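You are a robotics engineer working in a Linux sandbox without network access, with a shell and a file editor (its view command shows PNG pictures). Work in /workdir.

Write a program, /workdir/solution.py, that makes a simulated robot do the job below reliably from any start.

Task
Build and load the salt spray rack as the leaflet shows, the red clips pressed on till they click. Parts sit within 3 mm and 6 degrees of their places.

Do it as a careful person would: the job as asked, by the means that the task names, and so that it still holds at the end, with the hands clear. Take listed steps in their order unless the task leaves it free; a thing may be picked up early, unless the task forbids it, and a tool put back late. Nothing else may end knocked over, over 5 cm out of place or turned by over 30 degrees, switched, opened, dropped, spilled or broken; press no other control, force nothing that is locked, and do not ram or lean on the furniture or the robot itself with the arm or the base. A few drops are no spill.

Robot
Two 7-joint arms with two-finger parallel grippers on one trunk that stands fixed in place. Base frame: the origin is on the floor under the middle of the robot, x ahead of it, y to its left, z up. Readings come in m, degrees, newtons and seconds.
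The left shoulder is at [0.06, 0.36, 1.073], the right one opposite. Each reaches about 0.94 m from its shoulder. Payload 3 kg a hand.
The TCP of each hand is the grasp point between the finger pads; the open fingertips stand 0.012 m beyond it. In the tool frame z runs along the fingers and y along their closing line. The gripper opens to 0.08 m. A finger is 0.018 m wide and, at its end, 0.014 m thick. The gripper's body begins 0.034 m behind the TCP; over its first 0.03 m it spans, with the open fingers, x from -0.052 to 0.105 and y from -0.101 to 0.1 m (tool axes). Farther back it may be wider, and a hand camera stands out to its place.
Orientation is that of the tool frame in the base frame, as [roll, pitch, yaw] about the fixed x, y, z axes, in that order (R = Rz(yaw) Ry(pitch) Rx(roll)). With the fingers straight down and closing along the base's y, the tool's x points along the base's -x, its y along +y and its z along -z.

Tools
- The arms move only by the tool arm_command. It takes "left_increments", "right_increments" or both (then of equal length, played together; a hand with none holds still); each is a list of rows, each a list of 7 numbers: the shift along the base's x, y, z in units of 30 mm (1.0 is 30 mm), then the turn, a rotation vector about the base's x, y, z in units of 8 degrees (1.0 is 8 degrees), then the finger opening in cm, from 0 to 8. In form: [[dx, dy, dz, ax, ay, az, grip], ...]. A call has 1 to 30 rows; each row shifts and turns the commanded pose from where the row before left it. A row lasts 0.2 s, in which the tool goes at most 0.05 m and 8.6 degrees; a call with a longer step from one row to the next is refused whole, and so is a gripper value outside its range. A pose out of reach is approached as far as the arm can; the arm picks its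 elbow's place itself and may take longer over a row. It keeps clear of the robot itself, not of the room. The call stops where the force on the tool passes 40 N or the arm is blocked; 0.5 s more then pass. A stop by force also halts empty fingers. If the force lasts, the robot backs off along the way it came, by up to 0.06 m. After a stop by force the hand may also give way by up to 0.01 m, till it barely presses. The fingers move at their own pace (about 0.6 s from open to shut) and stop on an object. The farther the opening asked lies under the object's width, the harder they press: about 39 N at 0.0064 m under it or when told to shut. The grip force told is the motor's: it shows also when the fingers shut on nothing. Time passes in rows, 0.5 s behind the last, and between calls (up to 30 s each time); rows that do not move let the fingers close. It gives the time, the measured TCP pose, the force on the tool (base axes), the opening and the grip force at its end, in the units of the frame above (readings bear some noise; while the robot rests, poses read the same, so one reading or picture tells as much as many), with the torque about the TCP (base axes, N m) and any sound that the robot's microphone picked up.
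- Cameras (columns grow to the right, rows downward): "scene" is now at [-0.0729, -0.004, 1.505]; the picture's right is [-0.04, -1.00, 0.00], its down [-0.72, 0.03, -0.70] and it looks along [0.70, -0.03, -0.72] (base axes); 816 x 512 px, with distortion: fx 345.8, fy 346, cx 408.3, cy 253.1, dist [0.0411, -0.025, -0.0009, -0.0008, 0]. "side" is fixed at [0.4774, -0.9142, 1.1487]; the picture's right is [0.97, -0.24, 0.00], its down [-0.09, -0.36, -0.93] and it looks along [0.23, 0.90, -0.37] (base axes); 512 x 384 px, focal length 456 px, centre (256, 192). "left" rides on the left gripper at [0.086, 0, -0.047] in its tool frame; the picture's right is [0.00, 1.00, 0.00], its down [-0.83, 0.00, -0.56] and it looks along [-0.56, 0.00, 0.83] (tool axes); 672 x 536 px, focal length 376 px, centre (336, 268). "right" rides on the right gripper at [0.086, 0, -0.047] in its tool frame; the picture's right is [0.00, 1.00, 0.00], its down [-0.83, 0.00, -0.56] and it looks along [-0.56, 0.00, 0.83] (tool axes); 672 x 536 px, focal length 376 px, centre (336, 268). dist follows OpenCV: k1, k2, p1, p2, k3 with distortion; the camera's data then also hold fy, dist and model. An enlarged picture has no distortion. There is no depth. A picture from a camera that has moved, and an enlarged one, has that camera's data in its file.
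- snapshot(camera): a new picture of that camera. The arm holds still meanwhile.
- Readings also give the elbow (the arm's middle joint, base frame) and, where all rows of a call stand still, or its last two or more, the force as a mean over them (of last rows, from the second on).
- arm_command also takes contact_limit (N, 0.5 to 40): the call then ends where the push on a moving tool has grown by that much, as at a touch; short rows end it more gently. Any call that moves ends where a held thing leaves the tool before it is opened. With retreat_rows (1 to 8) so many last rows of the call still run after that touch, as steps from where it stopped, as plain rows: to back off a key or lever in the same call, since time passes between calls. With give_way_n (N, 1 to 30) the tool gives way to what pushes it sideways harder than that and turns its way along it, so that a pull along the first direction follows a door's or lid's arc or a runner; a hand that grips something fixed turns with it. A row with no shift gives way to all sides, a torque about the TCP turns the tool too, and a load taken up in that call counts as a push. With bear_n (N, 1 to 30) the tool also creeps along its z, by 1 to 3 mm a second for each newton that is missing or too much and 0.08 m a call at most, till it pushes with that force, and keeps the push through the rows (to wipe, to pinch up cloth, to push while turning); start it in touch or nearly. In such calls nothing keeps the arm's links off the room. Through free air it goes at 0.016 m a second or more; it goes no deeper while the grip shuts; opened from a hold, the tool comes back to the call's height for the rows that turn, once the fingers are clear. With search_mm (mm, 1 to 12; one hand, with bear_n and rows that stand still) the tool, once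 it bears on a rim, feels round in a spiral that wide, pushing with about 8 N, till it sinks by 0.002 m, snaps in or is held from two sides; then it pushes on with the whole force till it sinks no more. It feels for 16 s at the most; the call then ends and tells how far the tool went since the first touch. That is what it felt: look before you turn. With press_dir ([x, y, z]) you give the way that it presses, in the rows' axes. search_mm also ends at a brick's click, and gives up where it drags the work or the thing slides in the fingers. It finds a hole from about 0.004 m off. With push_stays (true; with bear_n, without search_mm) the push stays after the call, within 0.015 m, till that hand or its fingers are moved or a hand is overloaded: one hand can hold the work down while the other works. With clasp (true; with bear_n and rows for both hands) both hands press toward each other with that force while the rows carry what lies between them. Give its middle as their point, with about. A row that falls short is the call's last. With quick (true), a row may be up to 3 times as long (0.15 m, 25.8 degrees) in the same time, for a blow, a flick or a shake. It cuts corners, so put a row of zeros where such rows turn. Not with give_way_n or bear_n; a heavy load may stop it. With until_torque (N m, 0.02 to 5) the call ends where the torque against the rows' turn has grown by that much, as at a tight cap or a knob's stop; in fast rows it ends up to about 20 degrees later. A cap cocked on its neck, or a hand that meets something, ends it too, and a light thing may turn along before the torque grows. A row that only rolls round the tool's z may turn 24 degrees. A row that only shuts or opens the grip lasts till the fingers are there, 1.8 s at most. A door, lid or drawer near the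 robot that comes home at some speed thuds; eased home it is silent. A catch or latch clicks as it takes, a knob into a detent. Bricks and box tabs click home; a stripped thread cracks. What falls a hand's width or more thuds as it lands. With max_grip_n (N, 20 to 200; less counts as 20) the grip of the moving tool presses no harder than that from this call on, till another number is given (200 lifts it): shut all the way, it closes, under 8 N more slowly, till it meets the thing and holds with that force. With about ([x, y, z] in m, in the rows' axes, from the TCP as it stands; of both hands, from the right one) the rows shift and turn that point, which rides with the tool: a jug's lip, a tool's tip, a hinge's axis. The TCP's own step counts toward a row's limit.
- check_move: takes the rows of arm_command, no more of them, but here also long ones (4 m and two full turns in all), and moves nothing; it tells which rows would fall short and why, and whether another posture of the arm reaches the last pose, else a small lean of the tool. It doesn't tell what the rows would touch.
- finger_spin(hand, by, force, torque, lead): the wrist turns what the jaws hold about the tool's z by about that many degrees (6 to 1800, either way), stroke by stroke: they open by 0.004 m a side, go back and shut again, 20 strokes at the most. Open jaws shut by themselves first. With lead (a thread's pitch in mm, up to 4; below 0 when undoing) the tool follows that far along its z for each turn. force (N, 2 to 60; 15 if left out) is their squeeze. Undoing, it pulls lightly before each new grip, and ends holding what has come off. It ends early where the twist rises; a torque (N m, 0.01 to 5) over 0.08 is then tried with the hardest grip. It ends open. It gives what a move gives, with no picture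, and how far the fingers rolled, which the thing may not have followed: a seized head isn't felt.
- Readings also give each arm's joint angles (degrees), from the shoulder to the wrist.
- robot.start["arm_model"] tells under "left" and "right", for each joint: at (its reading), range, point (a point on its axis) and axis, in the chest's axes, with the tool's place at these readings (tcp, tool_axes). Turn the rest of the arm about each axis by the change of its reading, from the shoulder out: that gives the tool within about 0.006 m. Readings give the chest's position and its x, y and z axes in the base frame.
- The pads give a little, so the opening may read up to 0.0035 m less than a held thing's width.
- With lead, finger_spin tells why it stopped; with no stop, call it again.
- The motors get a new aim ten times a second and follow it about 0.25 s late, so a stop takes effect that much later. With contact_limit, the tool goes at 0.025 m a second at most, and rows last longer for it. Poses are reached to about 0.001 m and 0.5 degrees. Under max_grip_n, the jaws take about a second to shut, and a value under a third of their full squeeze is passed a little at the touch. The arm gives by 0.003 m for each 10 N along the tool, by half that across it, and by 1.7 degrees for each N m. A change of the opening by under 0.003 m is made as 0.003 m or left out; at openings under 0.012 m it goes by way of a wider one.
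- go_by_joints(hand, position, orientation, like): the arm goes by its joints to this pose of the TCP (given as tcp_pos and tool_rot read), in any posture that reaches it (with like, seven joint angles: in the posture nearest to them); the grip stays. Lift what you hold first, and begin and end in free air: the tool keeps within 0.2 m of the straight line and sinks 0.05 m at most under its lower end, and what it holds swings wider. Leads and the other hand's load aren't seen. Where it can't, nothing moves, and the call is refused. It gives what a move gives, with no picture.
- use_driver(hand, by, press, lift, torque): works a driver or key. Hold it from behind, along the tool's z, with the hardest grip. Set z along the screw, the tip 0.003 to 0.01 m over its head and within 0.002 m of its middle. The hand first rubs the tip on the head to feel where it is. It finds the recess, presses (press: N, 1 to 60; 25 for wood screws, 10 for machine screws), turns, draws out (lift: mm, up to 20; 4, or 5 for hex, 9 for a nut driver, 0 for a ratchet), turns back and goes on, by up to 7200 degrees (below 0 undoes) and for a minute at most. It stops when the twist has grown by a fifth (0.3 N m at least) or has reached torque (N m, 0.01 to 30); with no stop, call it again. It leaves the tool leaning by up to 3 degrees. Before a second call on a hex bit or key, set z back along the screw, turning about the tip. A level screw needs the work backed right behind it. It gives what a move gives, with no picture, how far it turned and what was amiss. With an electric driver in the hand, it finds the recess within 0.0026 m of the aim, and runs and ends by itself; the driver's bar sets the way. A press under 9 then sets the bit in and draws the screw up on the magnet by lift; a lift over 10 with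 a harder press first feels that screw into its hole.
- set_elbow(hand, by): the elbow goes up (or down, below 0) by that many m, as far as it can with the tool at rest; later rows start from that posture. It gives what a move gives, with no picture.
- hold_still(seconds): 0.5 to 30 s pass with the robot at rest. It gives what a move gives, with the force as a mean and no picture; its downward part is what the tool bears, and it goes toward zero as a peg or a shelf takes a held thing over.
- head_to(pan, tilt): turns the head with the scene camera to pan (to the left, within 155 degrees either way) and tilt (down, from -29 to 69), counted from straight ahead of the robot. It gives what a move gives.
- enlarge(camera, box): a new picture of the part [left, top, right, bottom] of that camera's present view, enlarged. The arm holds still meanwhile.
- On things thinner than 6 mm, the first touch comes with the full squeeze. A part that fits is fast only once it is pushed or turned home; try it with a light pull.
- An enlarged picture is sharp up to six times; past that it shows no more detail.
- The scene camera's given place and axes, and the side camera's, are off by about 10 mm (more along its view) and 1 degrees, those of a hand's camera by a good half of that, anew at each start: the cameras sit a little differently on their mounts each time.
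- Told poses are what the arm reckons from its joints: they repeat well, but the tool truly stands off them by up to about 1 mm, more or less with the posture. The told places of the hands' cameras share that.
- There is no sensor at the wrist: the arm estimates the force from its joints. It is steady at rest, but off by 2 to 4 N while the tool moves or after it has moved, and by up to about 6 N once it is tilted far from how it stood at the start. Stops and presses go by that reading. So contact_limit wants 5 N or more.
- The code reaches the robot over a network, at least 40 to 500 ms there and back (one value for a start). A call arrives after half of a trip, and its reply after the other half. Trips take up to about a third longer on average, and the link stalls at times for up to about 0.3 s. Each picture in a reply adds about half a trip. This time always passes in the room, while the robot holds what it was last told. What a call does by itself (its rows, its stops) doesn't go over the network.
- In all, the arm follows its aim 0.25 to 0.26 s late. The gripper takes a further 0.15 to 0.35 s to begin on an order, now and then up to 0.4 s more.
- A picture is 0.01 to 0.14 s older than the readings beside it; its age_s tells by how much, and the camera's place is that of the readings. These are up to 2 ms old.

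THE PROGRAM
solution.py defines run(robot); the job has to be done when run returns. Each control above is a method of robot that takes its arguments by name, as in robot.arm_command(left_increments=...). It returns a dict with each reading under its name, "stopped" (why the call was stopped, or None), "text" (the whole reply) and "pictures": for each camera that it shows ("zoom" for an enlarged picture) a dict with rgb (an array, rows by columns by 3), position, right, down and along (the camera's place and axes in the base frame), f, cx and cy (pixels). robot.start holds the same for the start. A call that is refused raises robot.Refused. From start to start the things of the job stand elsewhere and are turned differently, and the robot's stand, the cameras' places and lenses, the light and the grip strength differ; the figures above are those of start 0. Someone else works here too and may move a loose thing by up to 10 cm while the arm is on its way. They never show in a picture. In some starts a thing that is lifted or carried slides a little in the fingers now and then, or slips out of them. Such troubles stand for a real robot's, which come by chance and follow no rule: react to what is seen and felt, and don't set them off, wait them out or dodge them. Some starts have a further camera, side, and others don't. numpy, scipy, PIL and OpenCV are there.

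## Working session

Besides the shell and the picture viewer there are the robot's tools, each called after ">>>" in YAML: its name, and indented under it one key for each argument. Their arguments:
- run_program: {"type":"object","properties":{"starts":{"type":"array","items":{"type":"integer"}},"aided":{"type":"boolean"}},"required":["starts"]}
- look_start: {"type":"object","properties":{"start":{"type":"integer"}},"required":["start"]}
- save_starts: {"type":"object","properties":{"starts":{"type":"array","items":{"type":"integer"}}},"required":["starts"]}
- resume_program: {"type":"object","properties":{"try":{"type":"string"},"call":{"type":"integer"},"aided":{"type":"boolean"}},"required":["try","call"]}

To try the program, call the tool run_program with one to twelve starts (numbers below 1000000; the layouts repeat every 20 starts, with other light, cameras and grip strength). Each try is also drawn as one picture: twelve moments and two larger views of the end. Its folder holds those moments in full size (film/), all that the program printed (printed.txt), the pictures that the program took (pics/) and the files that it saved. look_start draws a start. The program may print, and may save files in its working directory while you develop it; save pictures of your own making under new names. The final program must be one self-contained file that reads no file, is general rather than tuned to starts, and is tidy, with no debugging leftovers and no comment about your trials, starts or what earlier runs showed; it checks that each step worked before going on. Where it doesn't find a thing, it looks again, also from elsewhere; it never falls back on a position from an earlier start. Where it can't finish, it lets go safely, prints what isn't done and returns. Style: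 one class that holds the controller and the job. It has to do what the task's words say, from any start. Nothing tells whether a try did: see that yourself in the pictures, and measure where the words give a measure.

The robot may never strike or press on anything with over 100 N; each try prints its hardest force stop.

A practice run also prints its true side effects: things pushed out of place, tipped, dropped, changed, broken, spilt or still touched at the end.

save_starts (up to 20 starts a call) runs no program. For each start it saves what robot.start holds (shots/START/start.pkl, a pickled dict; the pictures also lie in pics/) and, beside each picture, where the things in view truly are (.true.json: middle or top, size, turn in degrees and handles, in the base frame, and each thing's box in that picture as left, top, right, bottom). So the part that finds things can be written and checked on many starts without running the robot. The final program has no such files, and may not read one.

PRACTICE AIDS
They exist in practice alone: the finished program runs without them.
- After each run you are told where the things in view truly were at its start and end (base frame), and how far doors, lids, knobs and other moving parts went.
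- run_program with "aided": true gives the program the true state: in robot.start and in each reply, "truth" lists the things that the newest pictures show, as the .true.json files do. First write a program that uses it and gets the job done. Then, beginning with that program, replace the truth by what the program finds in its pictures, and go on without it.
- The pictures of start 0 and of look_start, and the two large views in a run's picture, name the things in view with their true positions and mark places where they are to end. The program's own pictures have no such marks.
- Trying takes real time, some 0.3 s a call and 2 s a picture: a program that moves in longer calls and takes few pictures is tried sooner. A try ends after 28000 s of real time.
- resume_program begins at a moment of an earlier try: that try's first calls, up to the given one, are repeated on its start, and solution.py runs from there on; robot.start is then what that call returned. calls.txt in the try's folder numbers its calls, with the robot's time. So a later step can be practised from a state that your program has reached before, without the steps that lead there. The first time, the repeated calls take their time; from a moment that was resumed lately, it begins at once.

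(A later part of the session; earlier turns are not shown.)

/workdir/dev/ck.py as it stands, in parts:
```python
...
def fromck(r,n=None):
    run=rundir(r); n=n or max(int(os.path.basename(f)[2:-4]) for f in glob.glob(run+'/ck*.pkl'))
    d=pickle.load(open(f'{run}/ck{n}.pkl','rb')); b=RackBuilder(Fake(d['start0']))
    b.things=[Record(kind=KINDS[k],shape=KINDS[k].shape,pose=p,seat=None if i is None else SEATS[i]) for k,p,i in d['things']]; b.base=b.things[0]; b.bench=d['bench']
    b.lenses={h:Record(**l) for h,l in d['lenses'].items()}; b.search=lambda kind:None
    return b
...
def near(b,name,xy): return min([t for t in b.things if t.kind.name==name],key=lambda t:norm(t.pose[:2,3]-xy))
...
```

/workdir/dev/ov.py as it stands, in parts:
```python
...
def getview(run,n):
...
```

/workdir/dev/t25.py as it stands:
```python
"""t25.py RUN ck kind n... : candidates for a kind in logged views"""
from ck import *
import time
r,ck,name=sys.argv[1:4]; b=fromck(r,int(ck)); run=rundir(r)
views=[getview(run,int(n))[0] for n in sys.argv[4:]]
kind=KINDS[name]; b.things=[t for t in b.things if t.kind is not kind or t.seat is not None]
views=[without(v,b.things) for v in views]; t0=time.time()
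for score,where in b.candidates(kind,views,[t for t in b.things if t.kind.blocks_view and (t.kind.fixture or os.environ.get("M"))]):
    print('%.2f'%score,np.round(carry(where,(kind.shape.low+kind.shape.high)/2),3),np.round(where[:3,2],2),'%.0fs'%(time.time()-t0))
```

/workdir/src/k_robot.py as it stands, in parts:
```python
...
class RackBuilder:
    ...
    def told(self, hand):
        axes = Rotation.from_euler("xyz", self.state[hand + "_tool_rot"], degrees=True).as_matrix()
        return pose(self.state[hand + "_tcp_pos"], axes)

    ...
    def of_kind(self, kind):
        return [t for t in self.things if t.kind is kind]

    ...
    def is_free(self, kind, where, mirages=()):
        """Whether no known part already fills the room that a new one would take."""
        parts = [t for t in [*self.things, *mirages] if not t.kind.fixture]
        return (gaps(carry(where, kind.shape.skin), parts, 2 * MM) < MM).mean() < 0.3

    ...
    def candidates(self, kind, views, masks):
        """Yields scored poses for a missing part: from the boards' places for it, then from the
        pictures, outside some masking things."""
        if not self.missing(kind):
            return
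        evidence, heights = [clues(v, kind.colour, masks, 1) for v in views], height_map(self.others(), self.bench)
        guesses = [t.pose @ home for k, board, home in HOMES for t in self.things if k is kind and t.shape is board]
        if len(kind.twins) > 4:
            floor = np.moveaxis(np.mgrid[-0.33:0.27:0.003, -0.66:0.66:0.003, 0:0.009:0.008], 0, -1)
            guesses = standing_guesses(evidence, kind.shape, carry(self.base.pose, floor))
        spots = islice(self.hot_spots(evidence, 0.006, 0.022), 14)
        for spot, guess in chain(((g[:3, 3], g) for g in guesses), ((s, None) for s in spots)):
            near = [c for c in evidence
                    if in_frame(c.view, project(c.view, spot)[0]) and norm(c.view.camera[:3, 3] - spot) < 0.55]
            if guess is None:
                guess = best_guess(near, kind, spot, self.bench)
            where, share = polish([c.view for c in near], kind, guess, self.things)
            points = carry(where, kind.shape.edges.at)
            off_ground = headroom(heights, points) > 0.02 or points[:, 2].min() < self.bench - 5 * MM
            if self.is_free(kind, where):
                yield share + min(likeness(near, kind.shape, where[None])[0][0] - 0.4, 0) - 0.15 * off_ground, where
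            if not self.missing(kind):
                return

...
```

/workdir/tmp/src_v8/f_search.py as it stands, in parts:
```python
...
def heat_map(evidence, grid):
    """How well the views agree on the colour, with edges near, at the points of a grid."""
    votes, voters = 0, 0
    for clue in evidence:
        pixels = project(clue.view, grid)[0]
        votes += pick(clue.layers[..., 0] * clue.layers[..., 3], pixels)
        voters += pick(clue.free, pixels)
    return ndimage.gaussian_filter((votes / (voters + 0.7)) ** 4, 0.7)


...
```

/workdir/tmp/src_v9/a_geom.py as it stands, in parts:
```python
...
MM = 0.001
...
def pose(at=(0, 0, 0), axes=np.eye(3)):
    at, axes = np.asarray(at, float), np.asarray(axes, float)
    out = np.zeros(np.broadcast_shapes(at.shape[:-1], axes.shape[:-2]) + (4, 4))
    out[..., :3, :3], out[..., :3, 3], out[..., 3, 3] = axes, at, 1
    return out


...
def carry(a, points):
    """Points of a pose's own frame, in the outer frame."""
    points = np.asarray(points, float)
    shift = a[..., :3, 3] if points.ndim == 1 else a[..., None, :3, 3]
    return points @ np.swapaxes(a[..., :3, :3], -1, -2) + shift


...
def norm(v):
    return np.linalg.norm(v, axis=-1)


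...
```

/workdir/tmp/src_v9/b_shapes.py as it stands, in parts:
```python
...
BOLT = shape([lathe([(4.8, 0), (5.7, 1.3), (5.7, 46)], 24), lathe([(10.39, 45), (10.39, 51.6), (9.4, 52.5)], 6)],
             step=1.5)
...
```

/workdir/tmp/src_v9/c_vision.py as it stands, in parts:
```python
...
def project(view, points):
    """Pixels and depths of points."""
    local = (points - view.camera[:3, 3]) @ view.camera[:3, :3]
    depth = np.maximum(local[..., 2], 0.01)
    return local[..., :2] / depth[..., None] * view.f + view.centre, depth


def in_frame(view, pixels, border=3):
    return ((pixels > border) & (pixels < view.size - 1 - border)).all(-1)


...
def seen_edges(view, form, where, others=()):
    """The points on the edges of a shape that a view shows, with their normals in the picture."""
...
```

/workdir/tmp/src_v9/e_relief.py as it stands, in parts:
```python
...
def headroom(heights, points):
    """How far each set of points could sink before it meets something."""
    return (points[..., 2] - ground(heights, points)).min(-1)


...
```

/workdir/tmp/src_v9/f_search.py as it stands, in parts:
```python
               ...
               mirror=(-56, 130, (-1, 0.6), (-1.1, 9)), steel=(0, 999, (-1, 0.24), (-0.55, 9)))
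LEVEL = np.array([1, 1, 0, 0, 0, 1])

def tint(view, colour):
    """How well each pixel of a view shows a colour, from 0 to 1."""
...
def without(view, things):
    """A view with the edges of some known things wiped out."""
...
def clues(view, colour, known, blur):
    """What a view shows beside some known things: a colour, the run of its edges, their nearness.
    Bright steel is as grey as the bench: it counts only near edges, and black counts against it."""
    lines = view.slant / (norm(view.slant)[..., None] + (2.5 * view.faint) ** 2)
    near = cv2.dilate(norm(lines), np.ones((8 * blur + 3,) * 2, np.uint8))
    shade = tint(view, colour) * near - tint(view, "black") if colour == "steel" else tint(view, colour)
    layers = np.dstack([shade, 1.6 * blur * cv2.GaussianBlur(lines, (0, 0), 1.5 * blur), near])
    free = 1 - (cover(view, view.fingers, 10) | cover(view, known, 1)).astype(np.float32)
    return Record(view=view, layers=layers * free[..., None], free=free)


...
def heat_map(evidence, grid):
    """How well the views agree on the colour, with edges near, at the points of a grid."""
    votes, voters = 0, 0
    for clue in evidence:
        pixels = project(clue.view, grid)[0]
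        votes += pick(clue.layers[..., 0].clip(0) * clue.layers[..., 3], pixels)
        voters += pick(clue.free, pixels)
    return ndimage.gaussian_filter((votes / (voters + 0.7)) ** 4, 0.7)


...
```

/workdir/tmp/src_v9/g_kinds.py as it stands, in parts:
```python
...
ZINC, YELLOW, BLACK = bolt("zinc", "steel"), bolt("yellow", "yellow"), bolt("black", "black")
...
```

>>> resume_program:
  try: "031_start120"
  call: 257

```text
start 120: the program ran to its end; ended at 837 s after 77 calls; force stops 0; side effects: none; picture: runs/034_start120/film.png
truly, at the start (base frame, m): rack cheek middle [0.638, 0.307, 0.785], turned -96.0 degrees; hanger bar middle [0.738, 0.211, 0.764], turned -96.0 degrees; rack cheek middle [0.631, 0.243, 0.785], turned -96.0 degrees; hanger bar middle [0.796, 0.204, 0.764], turned -96.0 degrees; zinc sample bolt middle [0.768, -0.295, 0.774], turned -30.0 degrees; zinc sample bolt middle [0.614, -0.454, 0.748], turned -28.0 degrees; passivated sample bolt middle [0.622, -0.22, 0.774], turned -70.0 degrees; passivated sample bolt middle [0.712, -0.19, 0.766], turned -168.0 degrees; oxide sample bolt middle [0.666, -0.277, 0.774], turned -150.0 degrees; oxide sample bolt middle [0.863, -0.39, 0.766], turned 131.0 degrees; fog collector middle [0.735, -0.24, 0.778], turned -90.0 degrees; fog funnel middle [0.579, -0.4, 0.779], turned 87.0 degrees; reference panel middle [0.735, -0.378, 0.783], turned -90.0 degrees; locking clip middle [0.888, 0.232, 0.748], turned 79.0 degrees; locking clip middle [0.663, 0.131, 0.756], turned -5.0 degrees; specimen board middle [0.7, -0.31, 0.756], turned -90.0 degrees
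truly, at the end (base frame, m): rack cheek middle [0.769, 0.035, 0.791], turned -90.0 degrees; hanger bar middle [0.743, -0.05, 0.822], turned -90.0 degrees; rack cheek middle [0.768, -0.135, 0.791], turned -90.0 degrees; hanger bar middle [0.794, -0.051, 0.822], turned -90.0 degrees; zinc sample bolt middle [0.795, -0.001, 0.81], turned -150.0 degrees; zinc sample bolt middle [0.742, -0.001, 0.81], turned 150.0 degrees; passivated sample bolt middle [0.795, -0.05, 0.81], turned 90.0 degrees; passivated sample bolt middle [0.743, -0.05, 0.81], turned 150.0 degrees; oxide sample bolt middle [0.795, -0.101, 0.81], turned -31.0 degrees; oxide sample bolt middle [0.742, -0.101, 0.81], turned 151.0 degrees; fog collector middle [0.68, 0.021, 0.784], turned -161.0 degrees; fog funnel middle [0.68, 0.021, 0.81], turned -71.0 degrees; reference panel middle [0.686, -0.105, 0.79], turned 90.0 degrees; locking clip middle [0.768, -0.135, 0.83], turned -90.0 degrees; locking clip middle [0.769, 0.035, 0.83], turned 90.0 degrees; specimen board middle [0.7, -0.31, 0.756], turned -90.0 degrees
seated 15 of 15, calls 334, sim 836 s, real 257 s
```

```bash
cd /workdir/dev; W=420 ./s.sh 034 all; sed -i 's/shade = tint(view, colour) \* near - tint(view, "black") if/shade = tint(view, colour) * near - BW * tint(view, "black") if/' ../src/f_search.py; sed -i 's/^LEVEL = np.array(\[1, 1, 0, 0, 0, 1\])/LEVEL = np.array([1, 1, 0, 0, 0, 1])\nimport os; BW = float(os.environ.get("BW", 1))/' ../src/f_search.py; head -12 ck.py; cd ..; python dev/build.py tail_dev; cd dev; export OMP_NUM_THREADS=1; (BW=0.4 timeout 570 python t41.py steel 028 029 031 > ../tmp/bw04.txt 2>&1 &) ; BW=1 timeout 570 python t41.py steel 028 029 031 > ../tmp/bw1.txt 2>&1; sleep 5; cat ../tmp/bw04.txt ../tmp/bw1.txt
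```

```text
== 034_start120
#257 r zinc bolt c18.4 l45 (0.609,-0.457) <held 0.60 0.4mm 3deg> | seat l47 <held 0.63 0.9mm 3deg> short 15.0 short 15.2 SANK short -1.4
#280 r panel c0.3 l20 (0.736,-0.379) | seat l1
#295 r collector c0.0 l0 (0.735,-0.24) | seat l0
#310 r funnel c0.0 l3 (0.577,-0.401) | seat l1
#326 <sits zinc bolt 0.63 0.7mm 1deg> seated 15 of 15, calls 334, sim 836 s, real 257 s
from p1 import *
from ov import rundir, KINDS, getview
SEATS=[s for step in STEPS for _,s in step]
def fromck(r,n=None):
    run=rundir(r); n=n or max(int(os.path.basename(f)[2:-4]) for f in glob.glob(run+'/ck*.pkl'))
    d=pickle.load(open(f'{run}/ck{n}.pkl','rb')); b=RackBuilder(Fake(d['start0']))
    b.things=[Record(kind=KINDS[k],shape=KINDS[k].shape,pose=p,seat=None if i is None else SEATS[i]) for k,p,i in d['things']]; b.base=b.things[0]; b.bench=d['bench']
    b.lenses={h:Record(**l) for h,l in d['lenses'].items()}; b.search=lambda kind:None
    return b
def why(b,t,hand,top=5):
    k=t.kind; room=b.room(t); arm=b.arms[hand]
    tools,costs=ways(k,k.grips,k.gives,t.pose[2,:3])
101 0.81,0.81/0.46  106 0.73,0.73/0.65  108 0.72,0.72/0.44  111 0.70,0.00L/0.56  112 0.73,0.59L/0.54  122 0.83,0.82/0.50  123 0.76,0.71/0.50  129 0.75,0.75/0.45  131 0.76,0.71L/0.47  134 0.70,0.69/0.45  120 0.73,0.00L/0.62  124 0.80,0.78/0.56  125 0.81,0.76/0.67  127 0.74,0.72/0.37  130 0.72,0.74/0.44  133 0.78,0.76/0.40  135 0.75,0.70/0.43  
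 steel mean true 0.645 min 0.00; false mean 0.50 max 0.67
101 0.79,0.81/0.47  106 0.73,0.73/0.55  108 0.72,0.72/0.42  111 0.71,0.00L/0.56  112 0.73,0.59L/0.49  122 0.83,0.81/0.47  123 0.76,0.71/0.52  129 0.76,0.75/0.44  131 0.76,0.71L/0.49  134 0.70,0.69/0.50  120 0.73,0.00L/0.48  124 0.80,0.78/0.54  125 0.81,0.76/0.67  127 0.74,0.72/0.37  130 0.72,0.74/0.39  133 0.78,0.75/0.40  135 0.75,0.70/0.57  
 steel mean true 0.644 min 0.00; false mean 0.49 max 0.67
```

```bash
cd /workdir/dev; export OMP_NUM_THREADS=1; (BW=0 python t42.py 031_start120 028_start111 > ../tmp/b0.txt 2>&1 &); BW=1 python t42.py 031_start120 028_start111 > ../tmp/b1.txt 2>&1; sleep 3; cat ../tmp/b0.txt ../tmp/b1.txt
```

```text
031_start120 [ 0.613 -0.454  0.75 ] ranks [0, 2]
 true [0.66 0.36] [0.72, 0.68, 0.44, 0.51]
   [0.75 0.36] [ 1. -0.  2.] 1.0 0.65
   [0.71 0.37] [ 1. -1.  2.] 1.0 0.65
   [0.7  0.35] [ 1. -0.  1.] 1.0 0.65
   [0.73 0.34] [ 0. -0.  3.] 1.0 0.65
   [0.73 0.33] [ 1. -1.  3.] 1.0 0.65
   [0.72 0.41] [ 1. -0.  1.] 1.0 0.65
028_start111 [ 0.685 -0.302  0.747] ranks [1, 2]
 true [0.79 0.35] [0.51, 0.47, 0.57, 0.4]
   [0.83 0.37] [-0.  1.  4.] 1.0 0.56
   [0.83 0.43] [-0.  0.  3.] 1.0 0.56
   [0.84 0.42] [0. 0. 3.] 0.99 0.56
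   [0.85 0.42] [0. 0. 4.] 0.99 0.56
   [0.85 0.41] [ 0. -0.  4.] 1.0 0.57
   [0.85 0.43] [0. 0. 3.] 1.0 0.56
031_start120 [ 0.613 -0.454  0.75 ] ranks [0, 2]
 true [0.41 0.36] [0.72, 0.68, 0.44, 0.51]
   [0.62 0.3 ] [ 2. -2. -0.] 0.98 0.61
   [0.68 0.23] [ 3. -3.  2.] 0.98 0.48
   [0.67 0.22] [ 1. -1.  7.] 0.97 0.64
   [0.64 0.31] [ 2. -1.  2.] 1.0 0.65
   [0.65 0.31] [ 3. -3. -0.] 1.0 0.48
   [0.67 0.3 ] [ 3. -2. -0.] 1.0 0.48
028_start111 [ 0.685 -0.302  0.747] ranks [1, 2]
 true [0.69 0.35] [0.51, 0.47, 0.57, 0.4]
   [0.82 0.39] [0. 0. 3.] 0.99 0.56
   [0.83 0.4 ] [ 0. -0.  3.] 0.99 0.56
   [0.84 0.4 ] [ 0. -0.  4.] 1.0 0.56
   [0.83 0.41] [ 0. -0.  4.] 0.99 0.56
   [0.83 0.42] [-0.  0.  3.] 1.0 0.56
   [0.82 0.39] [ 1. -0.  3.] 0.99 0.56
```

View /workdir/tmp/a.png

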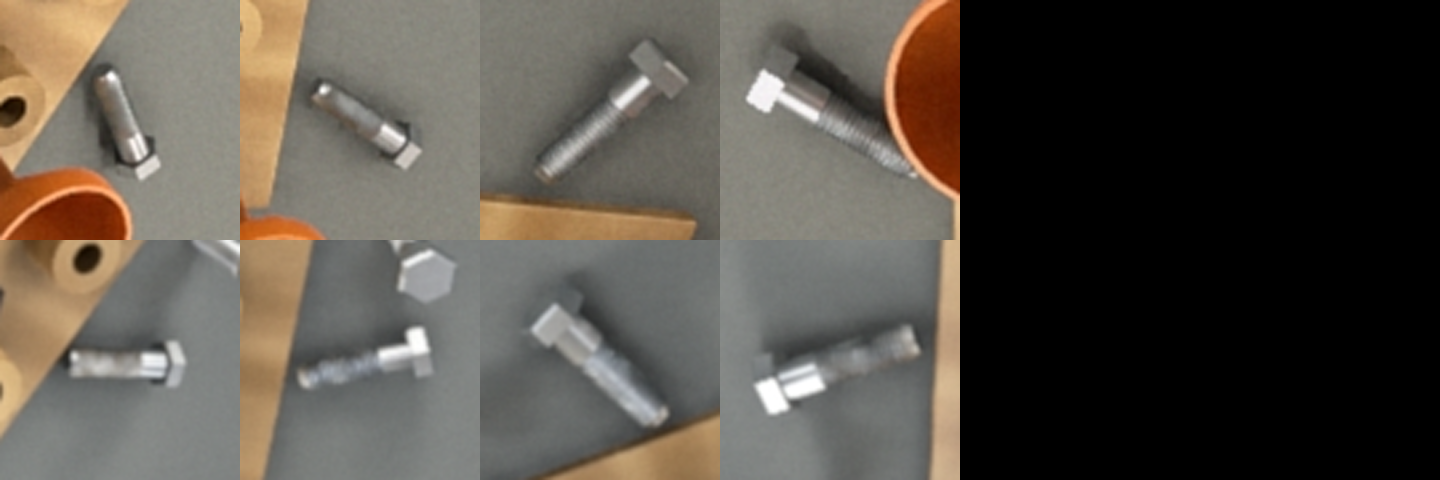

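```bash
cd /workdir/dev; export OMP_NUM_THREADS=1; cat > t48.py <<'E'
"""false zinc candidates: t48.py runs..."""
from ck import *
ims=[]
for name in sys.argv[2:]:
  for run in sorted(glob.glob(f'/workdir/runs/{name}*')):
    nm=run.split('/')[-1]; n=min(int(os.path.basename(f)[2:-4]) for f in glob.glob(run+'/ck*.pkl')); b=fromck(nm,n)
    ns=sorted(k for k in (int(os.path.basename(f)[1:-4]) for f in glob.glob(run+'/v*.pkl')) if k<=n)[:16]
    views=[]
    for k in ns:
        v,d,_,_=getview(run,k); v.lens=b.lenses[d['hand']]; v.camera=v.told@v.lens.pose; views.append(v)
    true=b.of_kind(ZINC); b.things=[t for t in b.things if t.kind is not ZINC]
    views=[without(v,b.things) for v in views]; b.missing=lambda k:1
    c=list(b.candidates(ZINC,views,[t for t in b.things if t.kind.blocks_view]))
    hit=lambda t,w: norm(carry(t.pose,[[0,0,0],[0,0,.05]])-carry(w,[[0,0,0],[0,0,.05]])).max()<6*MM
    best=[max([s for s,w in c if hit(t,w)],default=0) for t in true]
    fs=[(s,w) for s,w in c if b.is_free(ZINC,w,true) and not any(hit(t,w) for t in true)]
    s,w=max(fs,key=lambda f:f[0],default=(0,None))
    print(nm[-3:],'%s/%.2f'%(','.join('%.2f%s'%(x,'L'*int(t.pose[2,2]<.9)) for x,t in zip(best,true)),s),end='  ',flush=True)
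    if s>0.53:
        m=carry(w,26*MM*Z); near=[v for v in views if in_frame(v,project(v,m)[0],20) and norm(v.camera[:3,3]-m)<0.55]; row=[]
        for v in near[-4:]:
            im=v.raw[...,::-1].copy()
            for p in seen_edges(v,BOLT,w).pixels: im[int(round(p[1])),int(round(p[0]))]=(0,0,255)
            p=project(v,m)[0].astype(int)+100; im=cv2.copyMakeBorder(im,100,100,100,100,0)
            row.append(cv2.putText(cv2.resize(im[p[1]-50:p[1]+50,p[0]-50:p[0]+50],(200,200),interpolation=cv2.INTER_CUBIC),'%s %.2f'%(nm[-3:],s),(2,14),0,0.5,(0,255,255)))
        ims.append(np.hstack(row+[row[0]*0]*(4-len(row))))
if ims: cv2.imwrite('/workdir/tmp/%s.png'%sys.argv[1],np.vstack(ims))
E
(BW=0 timeout 570 python t48.py a 028 029 > ../tmp/b0.txt 2>&1 &); BW=0 timeout 570 python t48.py b 031 025 > ../tmp/b1.txt 2>&1; sleep 3; cat ../tmp/b0.txt; echo; cat ../tmp/b1.txt; python -c "
import cv2,numpy as np
a,b=[cv2.imread('/workdir/tmp/%s.png'%k) for k in 'ab']; h=max(len(a),len(b))
cv2.imwrite('/workdir/tmp/c.png',np.hstack([np.pad(x,((0,h-len(x)),(0,0),(0,0))) for x in (a,b)]))"; grep -n "PARTS =" ../src/g_kinds.py
```

```text
101 0.79,0.81/0.49  106 0.73,0.73/0.41  108 0.72,0.72/0.55  111 0.71,0.57L/0.37  112 0.73,0.57L/0.50  122 0.83,0.81/0.42  123 0.76,0.71/0.44  129 0.75,0.75/0.45  131 0.76,0.71L/0.54  134 0.70,0.69/0.44  
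120 0.73,0.65L/0.34  124 0.80,0.78/0.57  125 0.81,0.76/0.54  127 0.74,0.73/0.39  130 0.72,0.74/0.42  133 0.78,0.76/0.36  135 0.75,0.70/0.54  114 0.77,0.67/0.43  116 0.82,0.79/0.45  118 0.77,0.76/0.45  t97 0.80,0.69/0.47  t99 0.79,0.73/0.45  105:FRAME_PARTS = [CHEEKS, BARS, CLIPS]
106:PARTS = FRAME_PARTS + [FUNNELS, PANELS, COLLECTORS, YELLOW, BLACK, ZINC]
```

View /workdir/tmp/c.png

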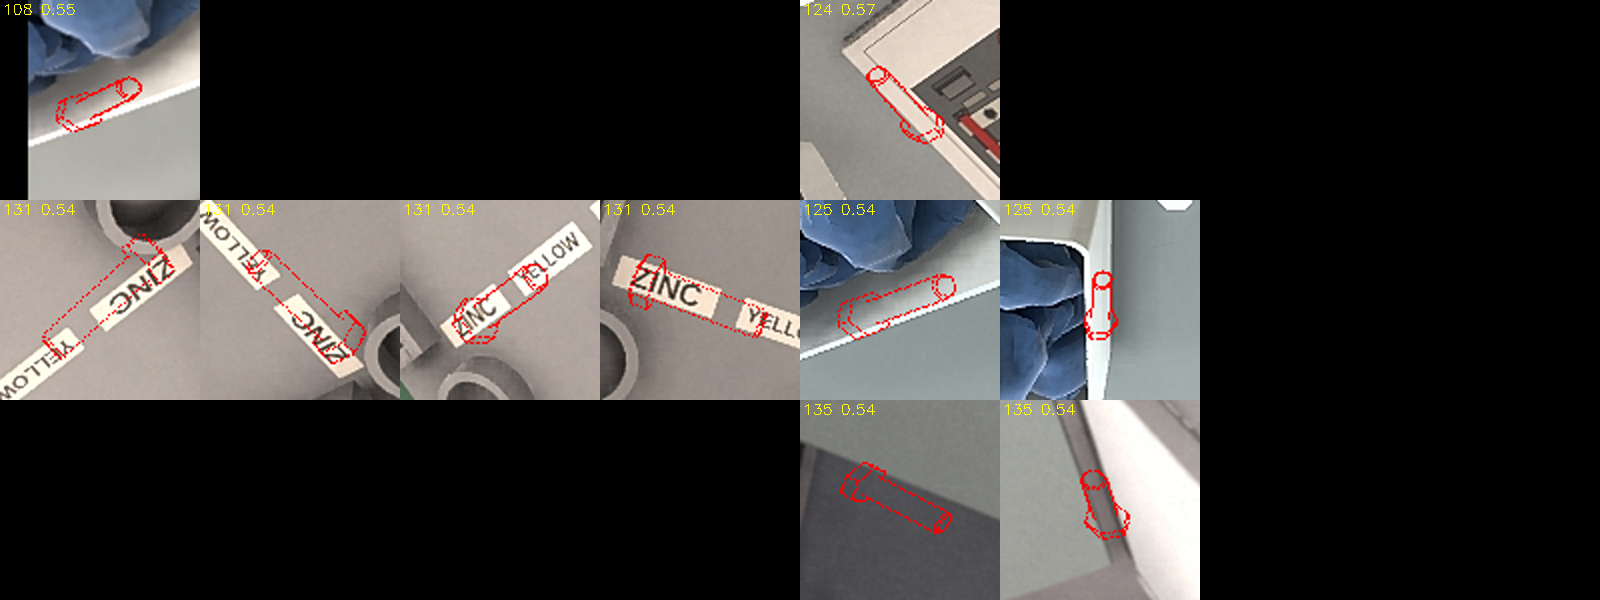

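```bash
cd /workdir/dev; export OMP_NUM_THREADS=1; ls ../runs/031_start120/v3[4-9]*.pkl ../runs/031_start120/v4*.pkl | xargs -n1 basename | tr '\n' ' '; grep -n "look\|arm_c" ../runs/031_start120/log.txt | awk '/#34[4-9]|#3[5-9][0-9]/' | cut -c1-90 | head -40
```

```text
v342.pkl v346.pkl v348.pkl v35.pkl v350.pkl v354.pkl v357.pkl v359.pkl v361.pkl v363.pkl v365.pkl v367.pkl v369.pkl v37.pkl v373.pkl v375.pkl v377.pkl v379.pkl v383.pkl v385.pkl v387.pkl v389.pkl v39.pkl v391.pkl v393.pkl v395.pkl v397.pkl v399.pkl v401.pkl v403.pkl v405.pkl v410.pkl v412.pkl v414.pkl v416.pkl v43.pkl v45.pkl 562:  #344 926s arm_c l n=5  pos [0.7679, 0.2853, 0.8652] F [-0.4, -0.4, 0.7] op 0.0 gf 32
564:  #345 931s arm_c l n=17  pos [0.8266, 0.3257, 0.9324] F [0.2, -0.3, 0.3] op 0.08 gf 0
565:  #346 look l off [ 0.5 -0.3 -0. ] [ 0.  -0.1  0.2]
566:  #347 935s arm_c l n=17  pos [0.7279, 0.3436, 0.9323] F [-0.1, -0.1, -0.4] op 0.08 gf
567:  #348 look l off [0.7 0.  0.2] [-0.  -0.   0.1]
568:  #349 941s arm_c l n=21  pos [0.7381, 0.2194, 0.9317] F [-1.3, 0.2, 0.7] op 0.08 gf 0
569:  #350 look l off [0.2 0.4 0.5] [-0.  -0.   0.1]
572:  #351 976s arm_c l n=21  pos [0.4204, 0.4484, 1.073] F [0.2, -1.9, -0.1] op 0.08 gf 0
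574:  #353 983s arm_c r n=20  pos [0.633, -0.0176, 0.8004] F [-0.9, -0.3, 1.2] op 0.0 gf 2
575:  #354 look r off [-0.5 -0.7 -0. ] [-0.  -0.1  0.1]
578:  #355 985s arm_c r n=5  pos [0.6325, -0.0182, 0.8302] F [-0.6, -1.2, 0.6] op 0.0 gf 2
580:  #356 988s arm_c r n=10  pos [0.5946, 0.0327, 0.933] F [-0.2, -0.5, 1.0] op 0.0796 gf
581:  #357 look r off [-0.9 -0.7 -0. ] [-0.  -0.1  0.1]
582:  #358 993s arm_c r n=21  pos [0.6367, -0.0842, 0.9328] F [-0.9, -0.1, 0.7] op 0.0796 
583:  #359 look r off [-1.  -0.7 -0. ] [ 0.1 -0.   0.1]
584:  #360 999s arm_c r n=21  pos [0.7167, 0.0108, 0.9323] F [-0.6, -0.9, 1.3] op 0.0796 g
585:  #361 look r off [-0.8 -0.9  0.1] [ 0.  -0.   0.1]
588:  #362 1008s arm_c r n=11  pos [0.7174, 0.0838, 0.9573] F [-1.7, -0.9, -0.6] op 0.0796
589:  #363 look r off [-0.5 -0.8  0.3] [-0.  0.  0.]
590:  #364 1011s arm_c r n=10  pos [0.7888, -0.0303, 0.9905] F [-1.1, -0.4, 1.0] op 0.0796
591:  #365 look r off [-0.8 -0.4  0.1] [ 0.  -0.1  0. ]
592:  #366 1017s arm_c r n=22  pos [0.7277, -0.1612, 0.9712] F [0.3, 0.2, 0.9] op 0.0796 g
593:  #367 look r off [-0.7 -0.8 -0. ] [ 0.  -0.   0.1]
594:  #368 1022s arm_c r n=17  pos [0.6276, -0.0378, 0.9698] F [-0.2, -1.7, 1.1] op 0.0796
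595:  #369 look r off [-0.6 -0.7 -0.1] [ 0.1 -0.   0.1]
598:  #370 1034s arm_c r n=21  pos [0.4205, -0.4492, 1.0736] F [-0.7, -1.0, 1.5] op 0.0796
600:  #372 1041s arm_c l n=19  pos [0.8189, 0.2792, 0.97] F [-0.4, 0.8, 0.9] op 0.08 gf 0.
601:  #373 look l off [ 0.2 -0.1 -0. ] [-0.  -0.   0.2]
602:  #374 1045s arm_c l n=13  pos [0.7462, 0.3645, 0.9692] F [0.1, -1.0, -0.6] op 0.08 gf
603:  #375 look l off [ 0.7 -0.1  0.4] [-0.  0.  0.]
604:  #376 1048s arm_c l n=13  pos [0.6343, 0.3449, 0.9703] F [0.9, -0.8, 0.6] op 0.08 gf 
605:  #377 look l off [ 0.5 -0.1  0.3] [ 0.  -0.1  0.1]
606:  #378 1054s arm_c l n=21  pos [0.6704, 0.1526, 0.9707] F [-1.0, -0.7, 0.6] op 0.08 gf
607:  #379 look l off [0.1 0.  0.4] [ 0.1 -0.   0.1]
610:  #380 1064s arm_c l n=22  pos [0.4196, 0.4494, 1.073] F [-0.7, -0.8, 0.2] op 0.08 gf 
612:  #382 1070s arm_c r n=11  pos [0.7682, -0.2561, 0.967] F [0.4, -1.2, 1.5] op 0.0796 g
613:  #383 look r off [-0.5 -0.6 -0.1] [0.1 0.  0.1]
614:  #384 1073s arm_c r n=12  pos [0.6355, -0.2768, 0.9707] F [0.5, -0.6, 0.7] op 0.0796 
615:  #385 look r off [-0.5 -0.6 -0.1] [-0.1 -0.   0.1]
616:  #386 1079s arm_c r n=21  pos [0.6747, -0.4669, 0.9708] F [-1.2, 0.6, 0.6] op 0.0796 
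```

```bash
cd /workdir/dev; export OMP_NUM_THREADS=1; for bw in 0 0.4; do (for g in "346 348 350" "373 375 377 379" "357 359 361" "363 365 367 369"; do echo "BW=$bw $g: $(M=1 BW=$bw python t25.py 031_start120 344 'zinc bolt' $g | sort -r | head -4 | tr '\n' ';')"; done > ../tmp/r$bw.txt &) ; done; sleep 100; cat ../tmp/r0.txt ../tmp/r0.4.txt
```

```text
BW=0 346 348 350: 0.71 [0.75  0.334 0.752] [ 0.19 -0.94  0.28] 1s;0.59 [0.749 0.334 0.754] [ 0.23 -0.95  0.2 ] 1s;0.37 [0.441 0.238 0.763] [-0.39 -0.04  0.92] 0s;0.34 [0.522 0.175 0.768] [-0.28 -0.22 -0.93] 2s;
BW=0 373 375 377 379: 0.57 [0.75  0.334 0.753] [ 0.17 -0.92  0.35] 1s;0.38 [0.748 0.334 0.755] [ 0.3  -0.86  0.42] 1s;0.28 [0.556 0.046 0.744] [-0.03 -1.    0.08] 2s;0.28 [0.555 0.049 0.744] [-0.04 -1.    0.06] 2s;
BW=0 357 359 361: 0.38 [ 0.716 -0.066  0.747] [ 0.01 -1.    0.02] 1s;0.38 [ 0.716 -0.012  0.756] [ 0.31 -0.88 -0.37] 1s;0.31 [ 0.716 -0.067  0.756] [ 0.03 -1.   -0.08] 1s;0.29 [ 0.411 -0.029  0.764] [-0.4  -0.07  0.91] 0s;
BW=0 363 365 367 369: 0.47 [ 1.03  -0.268  0.774] [ 0.71 -0.69 -0.12] 1s;0.41 [ 0.719 -0.086  0.752] [ 0.06 -1.   -0.04] 1s;0.41 [ 0.716 -0.018  0.753] [-0.01  0.98 -0.21] 2s;0.37 [0.849 0.152 0.744] [ 1.    0.01 -0.  ] 3s;
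BW=0.4 346 348 350: 0.71 [0.75  0.334 0.752] [ 0.19 -0.94  0.29] 1s;0.62 [0.749 0.334 0.754] [ 0.22 -0.96  0.19] 1s;0.37 [0.674 0.062 0.758] [-0.56 -0.73 -0.39] 2s;0.37 [0.441 0.238 0.763] [-0.39 -0.04  0.92] 0s;
BW=0.4 373 375 377 379: 0.68 [0.751 0.334 0.752] [ 0.19 -0.94  0.27] 1s;0.61 [0.751 0.334 0.753] [ 0.18 -0.93  0.31] 1s;0.46 [ 0.663 -0.014  0.755] [0.21 0.97 0.14] 2s;0.45 [0.766 0.534 0.765] [0.12 0.05 0.99] 0s;
BW=0.4 357 359 361: 0.43 [ 0.715 -0.018  0.757] [ 0.1  -0.98 -0.19] 2s;0.39 [ 0.712 -0.067  0.751] [ 0.11 -0.99  0.04] 1s;0.36 [ 0.715 -0.065  0.754] [ 0.05 -0.97 -0.23] 1s;0.23 [ 0.709 -0.058  0.766] [-0.1  -0.07  0.99] 0s;
BW=0.4 363 365 367 369: 0.54 [ 1.02  -0.272  0.751] [-0.64  0.76  0.03] 1s;0.40 [ 0.716 -0.067  0.748] [ 0.05 -1.   -0.02] 1s;0.38 [ 0.718 -0.016  0.752] [-0.04 -1.    0.04] 1s;0.35 [ 0.42  -0.051  0.764] [0.02 0.   1.  ] 0s;
```

```bash
cd /workdir; python - <<'E'
p='src/f_search.py'; s=open(p).read()
s=s.replace('\nimport os; BW = float(os.environ.get("BW", 1))','')
s=s.replace('''    Bright steel is as grey as the bench: it counts only near edges, and black counts against it."""''','''    Bright steel is as grey as the bench, so it counts only near edges."""''')
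s=s.replace('''    shade = tint(view, colour) * near - BW * tint(view, "black") if colour == "steel" else tint(view, colour)
''','''    shade = tint(view, colour) * (near if colour == "steel" else 1)
''')
s=s.replace("clue.layers[..., 0].clip(0) * clue.layers[..., 3]","clue.layers[..., 0] * clue.layers[..., 3]")
open(p,'w').write(s)
p='src/k_robot.py'; s=open(p).read()
s=s.replace('''            off_ground = headroom(heights, points) > 0.02 or points[:, 2].min() < self.bench - 5 * MM
''','''            unlikely = len(near) < 2 or headroom(heights, points) > 0.02 or points[:, 2].min() < self.bench - 5 * MM
''').replace("- 0.15 * off_ground, where","- 0.15 * unlikely, where")
open(p,'w').write(s)
E
grep -n "BW\|import os" src/*.py; cat src/g_kinds.py src/b_shapes.py; python dev/build.py tail_dev; echo '{"resume":"/workdir/runs/031_start120/ck344.pkl","force":true,"stop":12}' > tmp/cfg.json
```

```text
# ---------------------------------------------------------------------------------------------
# Kinds of things: how they look, how they can lie, how they can be held, and where they belong
# ---------------------------------------------------------------------------------------------

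PAD = pose(3 * MM * Z)
UPRIGHT = np.eye(4)[None]
GENTLE_GRIP, FULL_GRIP = 20, 200
HEAD_WIDTH = 18


def pinches(closing, toward, width, spots, leans, cost=0, opening=np.inf):
    """Grips that close along one axis of a part and come from another, leaning by some degrees.
    The pads' foremost corner gets to one of the spots. Each is a tool pose, a width, a cost and,
    where only one will do, an opening."""
    square = pose(axes=np.array([np.cross(closing, toward), closing, toward]).T)
    return [(pose((np.array(spot) - toward * 9 * (np.cos(lean * DEG) + abs(np.sin(lean * DEG)))) * MM)
             @ square @ turn(Y, lean) @ inverse(PAD), width * MM, cost, opening * MM)
            for spot in spots for lean in leans]


def askew(grips, height, angle, cost):
    """Some grips across a rim at a height, with the closing line out of the rim's plane."""
    return [(at_mm(0, 0, height) @ turn(X, side * angle) @ at_mm(0, 0, -height) @ tool, width, cost, opening)
            for tool, width, _, opening in grips for side in (-1, 1)]


def half_turns(height):
    return np.r_[UPRIGHT, at_mm(0, 0, height / 2) @ turn(np.eye(3), 180) @ at_mm(0, 0, -height / 2)]


def fixture(name, form, colour, sure, blocks_view=True):
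    """A thing that stays where it is. sure: the likeness from which on a find is not in doubt."""
    return Record(name=name, shape=form, colour=colour, count=1, rests=UPRIGHT, fixture=True, sure=sure,
                  blocks_view=blocks_view)


def part(name, form, colour, count, twins, grips, rests, depth, host=None, drop=1.5, squeeze=FULL_GRIP,
         gives=(0,), lookalikes=(), perches=()):
    """twins: the turns that leave it looking the same. rests: the ways it can lie, each with the
    cost of putting it down so. depth: how far it goes into its seat. host: the kind of part that
    the seat is in. drop: how far it may slide down there by itself. squeeze: the hardest grip it
    takes. gives: by how many degrees the closing line may slope, as the part yields to the grip.
    lookalikes: poses that it is easily mistaken for. perches: poses in which it can hang over its seat."""
    tools, widths, costs, openings = map(np.array, zip(*grips))
    return Record(name=name, shape=form, colour=colour, count=count, fixture=False, blocks_view=True,
                  twins=twins, grips=Record(tools=tools, widths=widths, costs=costs, openings=openings),
                  rests=np.array([r for r, _ in rests]), rest_costs=[c for _, c in rests],
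                  depth=depth * MM, host=host, drop=drop * MM, squeeze=squeeze,
                  gives=np.array(gives), lookalikes=lookalikes, perches=perches)


def bolt(finish, colour):
    on_shank = [grip for x, y, _ in np.swapaxes(turn(Z, range(0, 60, 10))[:, :3, :3], 1, 2)
                for grip in pinches(y, x, 11.8, [4.5 * x + 29 * Z], range(-60, 61, 10), 2)]
    return part(finish + " bolt", BOLT, colour, 2, turn(Z, np.arange(0, 360, 60)),
                pinches(Y, -Z, HEAD_WIDTH, [(0, 0, 42)], range(-50, 51, 5)) + on_shank,
                [(np.eye(4), 6), (turn(X, 86), 1), (turn(X, 180), np.inf)], 45, BARS, drop=34)


TENS = range(-60, 61, 10)
YIELDS = [0, -4, 4, -8, 8, -12, 12]
TWOFOLD, ROUND = turn(Z, [0, 180]), turn(Z, np.arange(0, 360, 15))

RACK_BASE = fixture("base", BASE, "grey", 1, blocks_view=False)
BOARDS = [fixture("specimen board", SPECIMEN_BOARD, "wood", 1.33, blocks_view=False),
          fixture("frame board", FRAME_BOARD, "wood", 1.13, blocks_view=False)]
CLUTTER = [fixture("leaflet", LEAFLET, "cream", 1.26), fixture("tub", TUB, "cream", 1.03),
           fixture("rag", RAG, "yellow", 0.9)]

CHEEKS = part("cheek", CHEEK, "blue", 2, TWOFOLD,
              pinches(Y, -Z, 8, [(0, 0, 46)], TENS) + pinches(Y, -Z, 8, [(-30, 0, 40), (30, 0, 40)], TENS, 1)
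              + [grip for s in (-1, 1) for grip in
                 pinches(s * X, Y, 35, [(0, 3.3, 72)], s * np.array([-45, -30, 40, 50, 60]), 4, 38)
                 + pinches(s * X, Y, 35, [(0, 3.3, 73.6)], s * np.array([0, 30]), 4, 38)
                 + pinches(s * Z, Y, 75, [(0, 3.3, 37.5)], range(-45, 46, 15), 2, 80)],
              [(np.eye(4), 3), (turn(X, 90), 0)], 17, lookalikes=[at_mm(0, 0, 6), at_mm(0, 0, -6)])
BARS = part("bar", BAR, "white", 2, half_turns(12),
            [grip for y in (0, -25, 25, -45, 45, -68, 68, -94, 94)
             for grip in pinches(X, -Z, 26, [(0, y, 1.5)], range(-50, 51, 10), (y / 45) ** 2 + 8 * (abs(y) > 80))],
            [(np.eye(4), 0), (turn(Y, 90), np.inf)], 12, CHEEKS, drop=5,
            gives=YIELDS + [-18, 18, -24, 24, -30, 30],
            lookalikes=[at_mm(0, y, 0) for y in (-20, -10, 10, 20)],
            perches=[at_mm(0, 0, 12), *(at_mm(0, 0, 6) @ turn(X, [-4, 4]))])
CLIPS = part("clip", CLIP, "red", 2, TWOFOLD,
             pinches(Y, -Z, 15.6, [(0, 0, 4)], range(-60, 61, 5))
             + pinches(Y, -Z, 15.6, [(-8, 0, 4), (8, 0, 4)], (-45, -40, 40, 45), 0.5)
             + pinches(Y, -Z, 15.6, [(-27, 0, 10.5), (27, 0, 10.5)], TENS, 5)
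             + pinches(Y, Z, 15.6, [(x, 0, 18.3) for x in (-27, 0, 27)], TENS)
             + pinches(Y, Z, 15.6, [(0, 0, 12), (0, 0, 7)], (-20, 0, 20), 2)
             + [grip for closing in (Z, -Z) for y, cost in ((6.3, 0), (1, 2))
                for grip in pinches(closing, Y, 10.6, [(-27, y, 14.5), (27, y, 14.5)], TENS, cost)],
             [(np.eye(4), 1), (turn(X, 90), 0), (turn(X, 180), 0), (turn(Y, 90), 2)], 9.2, CHEEKS, gives=YIELDS)
ZINC, YELLOW, BLACK = bolt("zinc", "steel"), bolt("yellow", "yellow"), bolt("black", "black")
PANELS = part("panel", PANEL, "mirror", 1, half_turns(70), pinches(Y, -Z, 50, [(0, 0, 47)], TENS)
              + [grip for s in (-1, 1) for grip in pinches(s * Y, X, 50, [(0.3, 0, 45)], range(-20, 21, 5), 8)],
              [(np.eye(4), np.inf), (turn(Y, 90), 0)], 16.3, squeeze=GENTLE_GRIP)
COLLECTORS = part("collector", COLLECTOR, "cream", 1, ROUND, pinches(Y, -Z, 32, [(0, 0, 37)], range(-130, 131, 10)),
                  [(np.eye(4), 0), (turn(X, 90), 4)], 15, squeeze=GENTLE_GRIP, lookalikes=[half_turns(60)[1]])
FUNNELS = part("funnel", FUNNEL, "orange", 1, ROUND, pinches(Y, -Z, 56, [(0, 0, 47)], range(-130, 131, 10))
               + askew(pinches(Y, X, 56, [(9, 0, 57)], TENS), 57, 25, 6) + pinches(Y, X, 10, [(3.5, 0, 12)], TENS, 4),
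               [(np.eye(4), 4), (turn(X, 67), 2), (turn(X, 180), np.inf)], 34.7, COLLECTORS, squeeze=GENTLE_GRIP,
               gives=(0, -5, 5))
FRAME_PARTS = [CHEEKS, BARS, CLIPS]
PARTS = FRAME_PARTS + [FUNNELS, PANELS, COLLECTORS, YELLOW, BLACK, ZINC]

# The leaflet's steps: for each, the kinds of part and their seats on the base.
BAR_SEATS = [at_mm(28 + x, 0, PLATE + 63) for x in (NOTCH, -NOTCH)]
STEPS = [[(CHEEKS, seat) for seat in CHEEK_SEATS[::-1]],
         [(BARS, seat) for seat in BAR_SEATS],
         [(CLIPS, seat @ at_mm(0, 0, 75 - 9.2)) for seat in CHEEK_SEATS[::-1]],
         [(kind, seat @ at_mm(0, y * HOLE_PITCH, 12 - 45))
          for seat in BAR_SEATS for kind, y in ((ZINC, 1), (YELLOW, 0), (BLACK, -1))],
         [(PANELS, PANEL_SEAT)],
         [(COLLECTORS, COLLECTOR_SEAT)],
         [(FUNNELS, COLLECTOR_SEAT @ at_mm(0, 0, 60 - 34.7))]]

# Where the boards keep their parts.
HOMES = [(CHEEKS, FRAME_BOARD, at_mm(-65, y, 8)) for y in (20, 85)] + [(PANELS, SPECIMEN_BOARD, at_mm(35, -68, 8))]


# ---------------------------------------------------------------------------------------------
# The things of the job. Each part's origin is its lowest point on its axis when it is in place.
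# ---------------------------------------------------------------------------------------------

def socket(length, width, depth, wall, lead, where):
    """The four walls of a slot that runs along x; their tops slope down to both sides."""
    section = [(0, -8), (0, depth), (lead, depth + lead), (wall - lead, depth + lead), (wall, depth), (wall, -8)]
    walls = []
    for s in (-1, 1):
        walls.append([(e * (length / 2 + wall), s * (width / 2 + d), z) for d, z in section for e in (-1, 1)])
        walls.append([(s * (length / 2 + d), e * (width / 2 + lead), z) for d, z in section for e in (-1, 1)])
    return [carry(where, np.array(w) * MM) / MM for w in walls]


def flat_rectangle(x, y, z):
    return [(x[0], y[0], z), (x[1], y[0], z), (x[1], y[1], z), (x[0], y[1], z)]


def at_mm(x, y, z):
    return pose(np.array([x, y, z]) * MM)


PLATE = 14
CHEEK_SEATS = [at_mm(28, y, PLATE) for y in (85, -85)]
PANEL_SLOT = at_mm(-70, -55, PLATE) @ turn(Y, 20) @ at_mm(0, 0, 4)
PANEL_SEAT = PANEL_SLOT @ at_mm(-0.15, 0, 0) @ turn(Y, 1.5)
COLLECTOR_SEAT = at_mm(-60, 70, PLATE)
NOTCH, HOLE_PITCH = 26, 50

BASE = shape([box(180, 230, (0, PLATE)), lathe([(20.5, PLATE), (20.5, PLATE + 15)], at=(-60, 70))]
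             + [w for seat in CHEEK_SEATS for w in socket(90.8, 8.8, 15, 7.2, 2, seat)]
             + socket(50.8, 2.6, 15, 4.6, 1.3, PANEL_SLOT @ turn(Z, 90)),
             outline(lathe([(16.5, PLATE + 15)], at=(-60, 70)), Z)
             + [line for y in (-50, 0, 50)
                for line in outline(flat_rectangle((-32, -20), (y - 20, y + 20), PLATE + 1), Z)], step=4)

FRAME_BOARD = shape([box(260, 220, (0, 8))]
                    + [box((-117, -13), (y - 11, y + 11), (8, 21)) for y in (20, 85)]
                    + [box((x - 5, x + 5), (-100, -30), (8, 22)) for x in (-100, -40)]
                    + [box((22, 126), (y - 5, y + 5), (8, 18)) for y in (-55, 55)], step=4)

HOLDERS = [(x, y) for x in (-95, -35) for y in (-70, 0, 70)] + [(90, 0)]
SPECIMEN_BOARD = shape([box(260, 220, (0, 8)), box((28, 42), (-100, -36), (8, 24))]
                       + [lathe([(14, 8), (14, 32)], 20, at) for at in HOLDERS],
                       [line for at in HOLDERS for line in outline(lathe([(6.2, 32)], 12, at), Z)], step=4)


def upright_slab(section, thickness):
    return np.array([(x, y, z) for x, z in section for y in (-thickness / 2, thickness / 2)])


CHEEK = shape([box(90, 8, (0, 63)),
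               upright_slab([(-17.5, 0), (17.5, 0), (17.5, 73), (15.5, 75), (-15.5, 75), (-17.5, 73)], 8)]
              + [upright_slab([(34.5 * s, 0), (45 * s, 0), (45 * s, 75), (36.5 * s, 75), (34.5 * s, 73)], 8)
                 for s in (-1, 1)])

BAR = shape([box(26, 160, (0, 12)), box(16, 200, (0, 12)), box(26, (90, 100), (0, 12)), box(26, (-100, -90), (0, 12))],
            [line for y in (-HOLE_PITCH, 0, HOLE_PITCH) for z, facing in ((12, Z), (0, -Z))
             for line in outline(lathe([(6.7, z)], 18, (0, y)), facing)])

CLIP = shape([box(85.6, 15.6, (9.2, 19.8)), box(22, (4.3, 7.8), (0, 10)), box(22, (-7.8, -4.3), (0, 10))], step=1.5)

BOLT = shape([lathe([(4.8, 0), (5.7, 1.3), (5.7, 46)], 24), lathe([(10.39, 45), (10.39, 51.6), (9.4, 52.5)], 6)],
             step=1.5)

PANEL = shape([box(2, 50, (0, 70))])

COLLECTOR = shape([lathe([(16, 0), (16, 60)])], outline(lathe([(12.4, 60)]), Z))

FUNNEL = shape([lathe([(5, 0), (5, 26)], 24), lathe([(5, 25), (28, 53), (28, 63)])], outline(lathe([(26.5, 63)]), Z))

LEAFLET = shape([carry(turn(Y, 30), box((0, 4), 420, (3, 302))), box((0, 195), 420, (0, 3))], step=10)
TUB = shape([box(300, y, (0, 76)) for y in ((104, 108), (-108, -104))]
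            + [box(x, 216, (0, 76)) for x in ((146, 150), (-150, -146))]
            + [lathe([(90, 70), (40, 140)], 16)], step=10)
RAG = shape([lathe([(85, 0), (75, 35), (40, 65)], 16)], step=10)

# The gripper in its tool frame. A finger is given for a shut gripper, on the side of +y.
FINGER = shape([box(18, (0, 14.5), (-6, 12)),
                np.r_[box(18, (8, 16), (-6, -6)), box(21, (11, 27), (-36, -21))]], step=4)
PALM = shape([box(43, 205, (-105, -34)), box((-52, -20), 36, (-84, -42)), box((72, 112), 32, (-86, -45)),
              np.r_[box((20, 20), 12, (-98, -84)), box((80, 80), 12, (-78, -64))],
              lathe([(46, -295), (46, -100)], 12), box(110, 175, (-148, -105))], step=10)
CAMERA = at_mm(85.8, 0, -47.5) @ turn(Y, -34.2) @ turn(Z, 90)
DOWN = turn(Y, 180)

# Edges of the wide open fingers' pads, which a hand's camera sees in every picture.
PAD_LINES = [((8.7, 0, -5), (8.7, 0, -0.5)), ((8.7, 1, -6), (8.7, 8.4, -6)), ((8.7, 9.4, -5), (8.7, 9.4, 7)),
             ((7.7, 1.5, 10), (7.7, 12, 10)), ((-8.7, 1, -6), (-8.7, 7.5, -6)), ((8.7, 14.5, -5), (8.7, 14.5, 7)),
             ((-8.7, 0, -5), (-8.7, 0, -0.5)), ((7.7, 8.5, -6), (-7.7, 8.5, -6))]
OPEN_PADS = Record(pieces=[], edges=edge_points(
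    [(*(np.add(ends, 40 * Y) * (1, side, 1) * MM), X, X) for ends in PAD_LINES for side in (-1, 1)], [], 1))


def finger_poses(opening):
    return [turn(Z, a) @ pose(Y * opening / 2) for a in (0, 180)]
```

>>> resume_program:
  try: "031_start120"
  call: 344

```text
start 120: the program ran to its end; ended at 1070 s after 53 calls; force stops 0; side effects: none; picture: runs/035_start120/film.png
truly, at the start (base frame, m): rack cheek middle [0.638, 0.307, 0.785], turned -96.0 degrees; hanger bar middle [0.738, 0.211, 0.764], turned -96.0 degrees; rack cheek middle [0.631, 0.243, 0.785], turned -96.0 degrees; hanger bar middle [0.796, 0.204, 0.764], turned -96.0 degrees; zinc sample bolt middle [0.768, -0.295, 0.774], turned -30.0 degrees; zinc sample bolt middle [0.614, -0.454, 0.748], turned -28.0 degrees; passivated sample bolt middle [0.622, -0.22, 0.774], turned -70.0 degrees; passivated sample bolt middle [0.712, -0.19, 0.766], turned -168.0 degrees; oxide sample bolt middle [0.666, -0.277, 0.774], turned -150.0 degrees; oxide sample bolt middle [0.863, -0.39, 0.766], turned 131.0 degrees; fog collector middle [0.735, -0.24, 0.778], turned -90.0 degrees; fog funnel middle [0.579, -0.4, 0.779], turned 87.0 degrees; reference panel middle [0.735, -0.378, 0.783], turned -90.0 degrees; locking clip middle [0.888, 0.232, 0.748], turned 79.0 degrees; locking clip middle [0.663, 0.131, 0.756], turned -5.0 degrees; specimen board middle [0.7, -0.31, 0.756], turned -90.0 degrees
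truly, at the end (base frame, m): rack cheek middle [0.768, 0.035, 0.791], turned -90.0 degrees; hanger bar middle [0.741, -0.051, 0.822], turned -90.0 degrees; rack cheek middle [0.768, -0.135, 0.791], turned -90.0 degrees; hanger bar middle [0.794, -0.05, 0.822], turned -90.0 degrees; zinc sample bolt middle [0.794, -0.001, 0.81], turned -150.0 degrees; zinc sample bolt middle [0.741, -0.001, 0.81], turned -90.0 degrees; passivated sample bolt middle [0.795, -0.05, 0.81], turned 90.0 degrees; passivated sample bolt middle [0.742, -0.051, 0.81], turned 150.0 degrees; oxide sample bolt middle [0.795, -0.1, 0.81], turned -30.0 degrees; oxide sample bolt middle [0.741, -0.101, 0.81], turned 151.0 degrees; fog collector middle [0.735, -0.24, 0.778], turned -90.0 degrees; fog funnel middle [0.579, -0.4, 0.779], turned 87.0 degrees; reference panel middle [0.735, -0.378, 0.783], turned -90.0 degrees; locking clip middle [0.768, -0.135, 0.83], turned -90.0 degrees; locking clip middle [0.768, 0.035, 0.83], turned 90.0 degrees; specimen board middle [0.7, -0.31, 0.756], turned -90.0 degrees
STUCK stop
seated 12 of 15, calls 397, sim 1070 s, real 151 s
```

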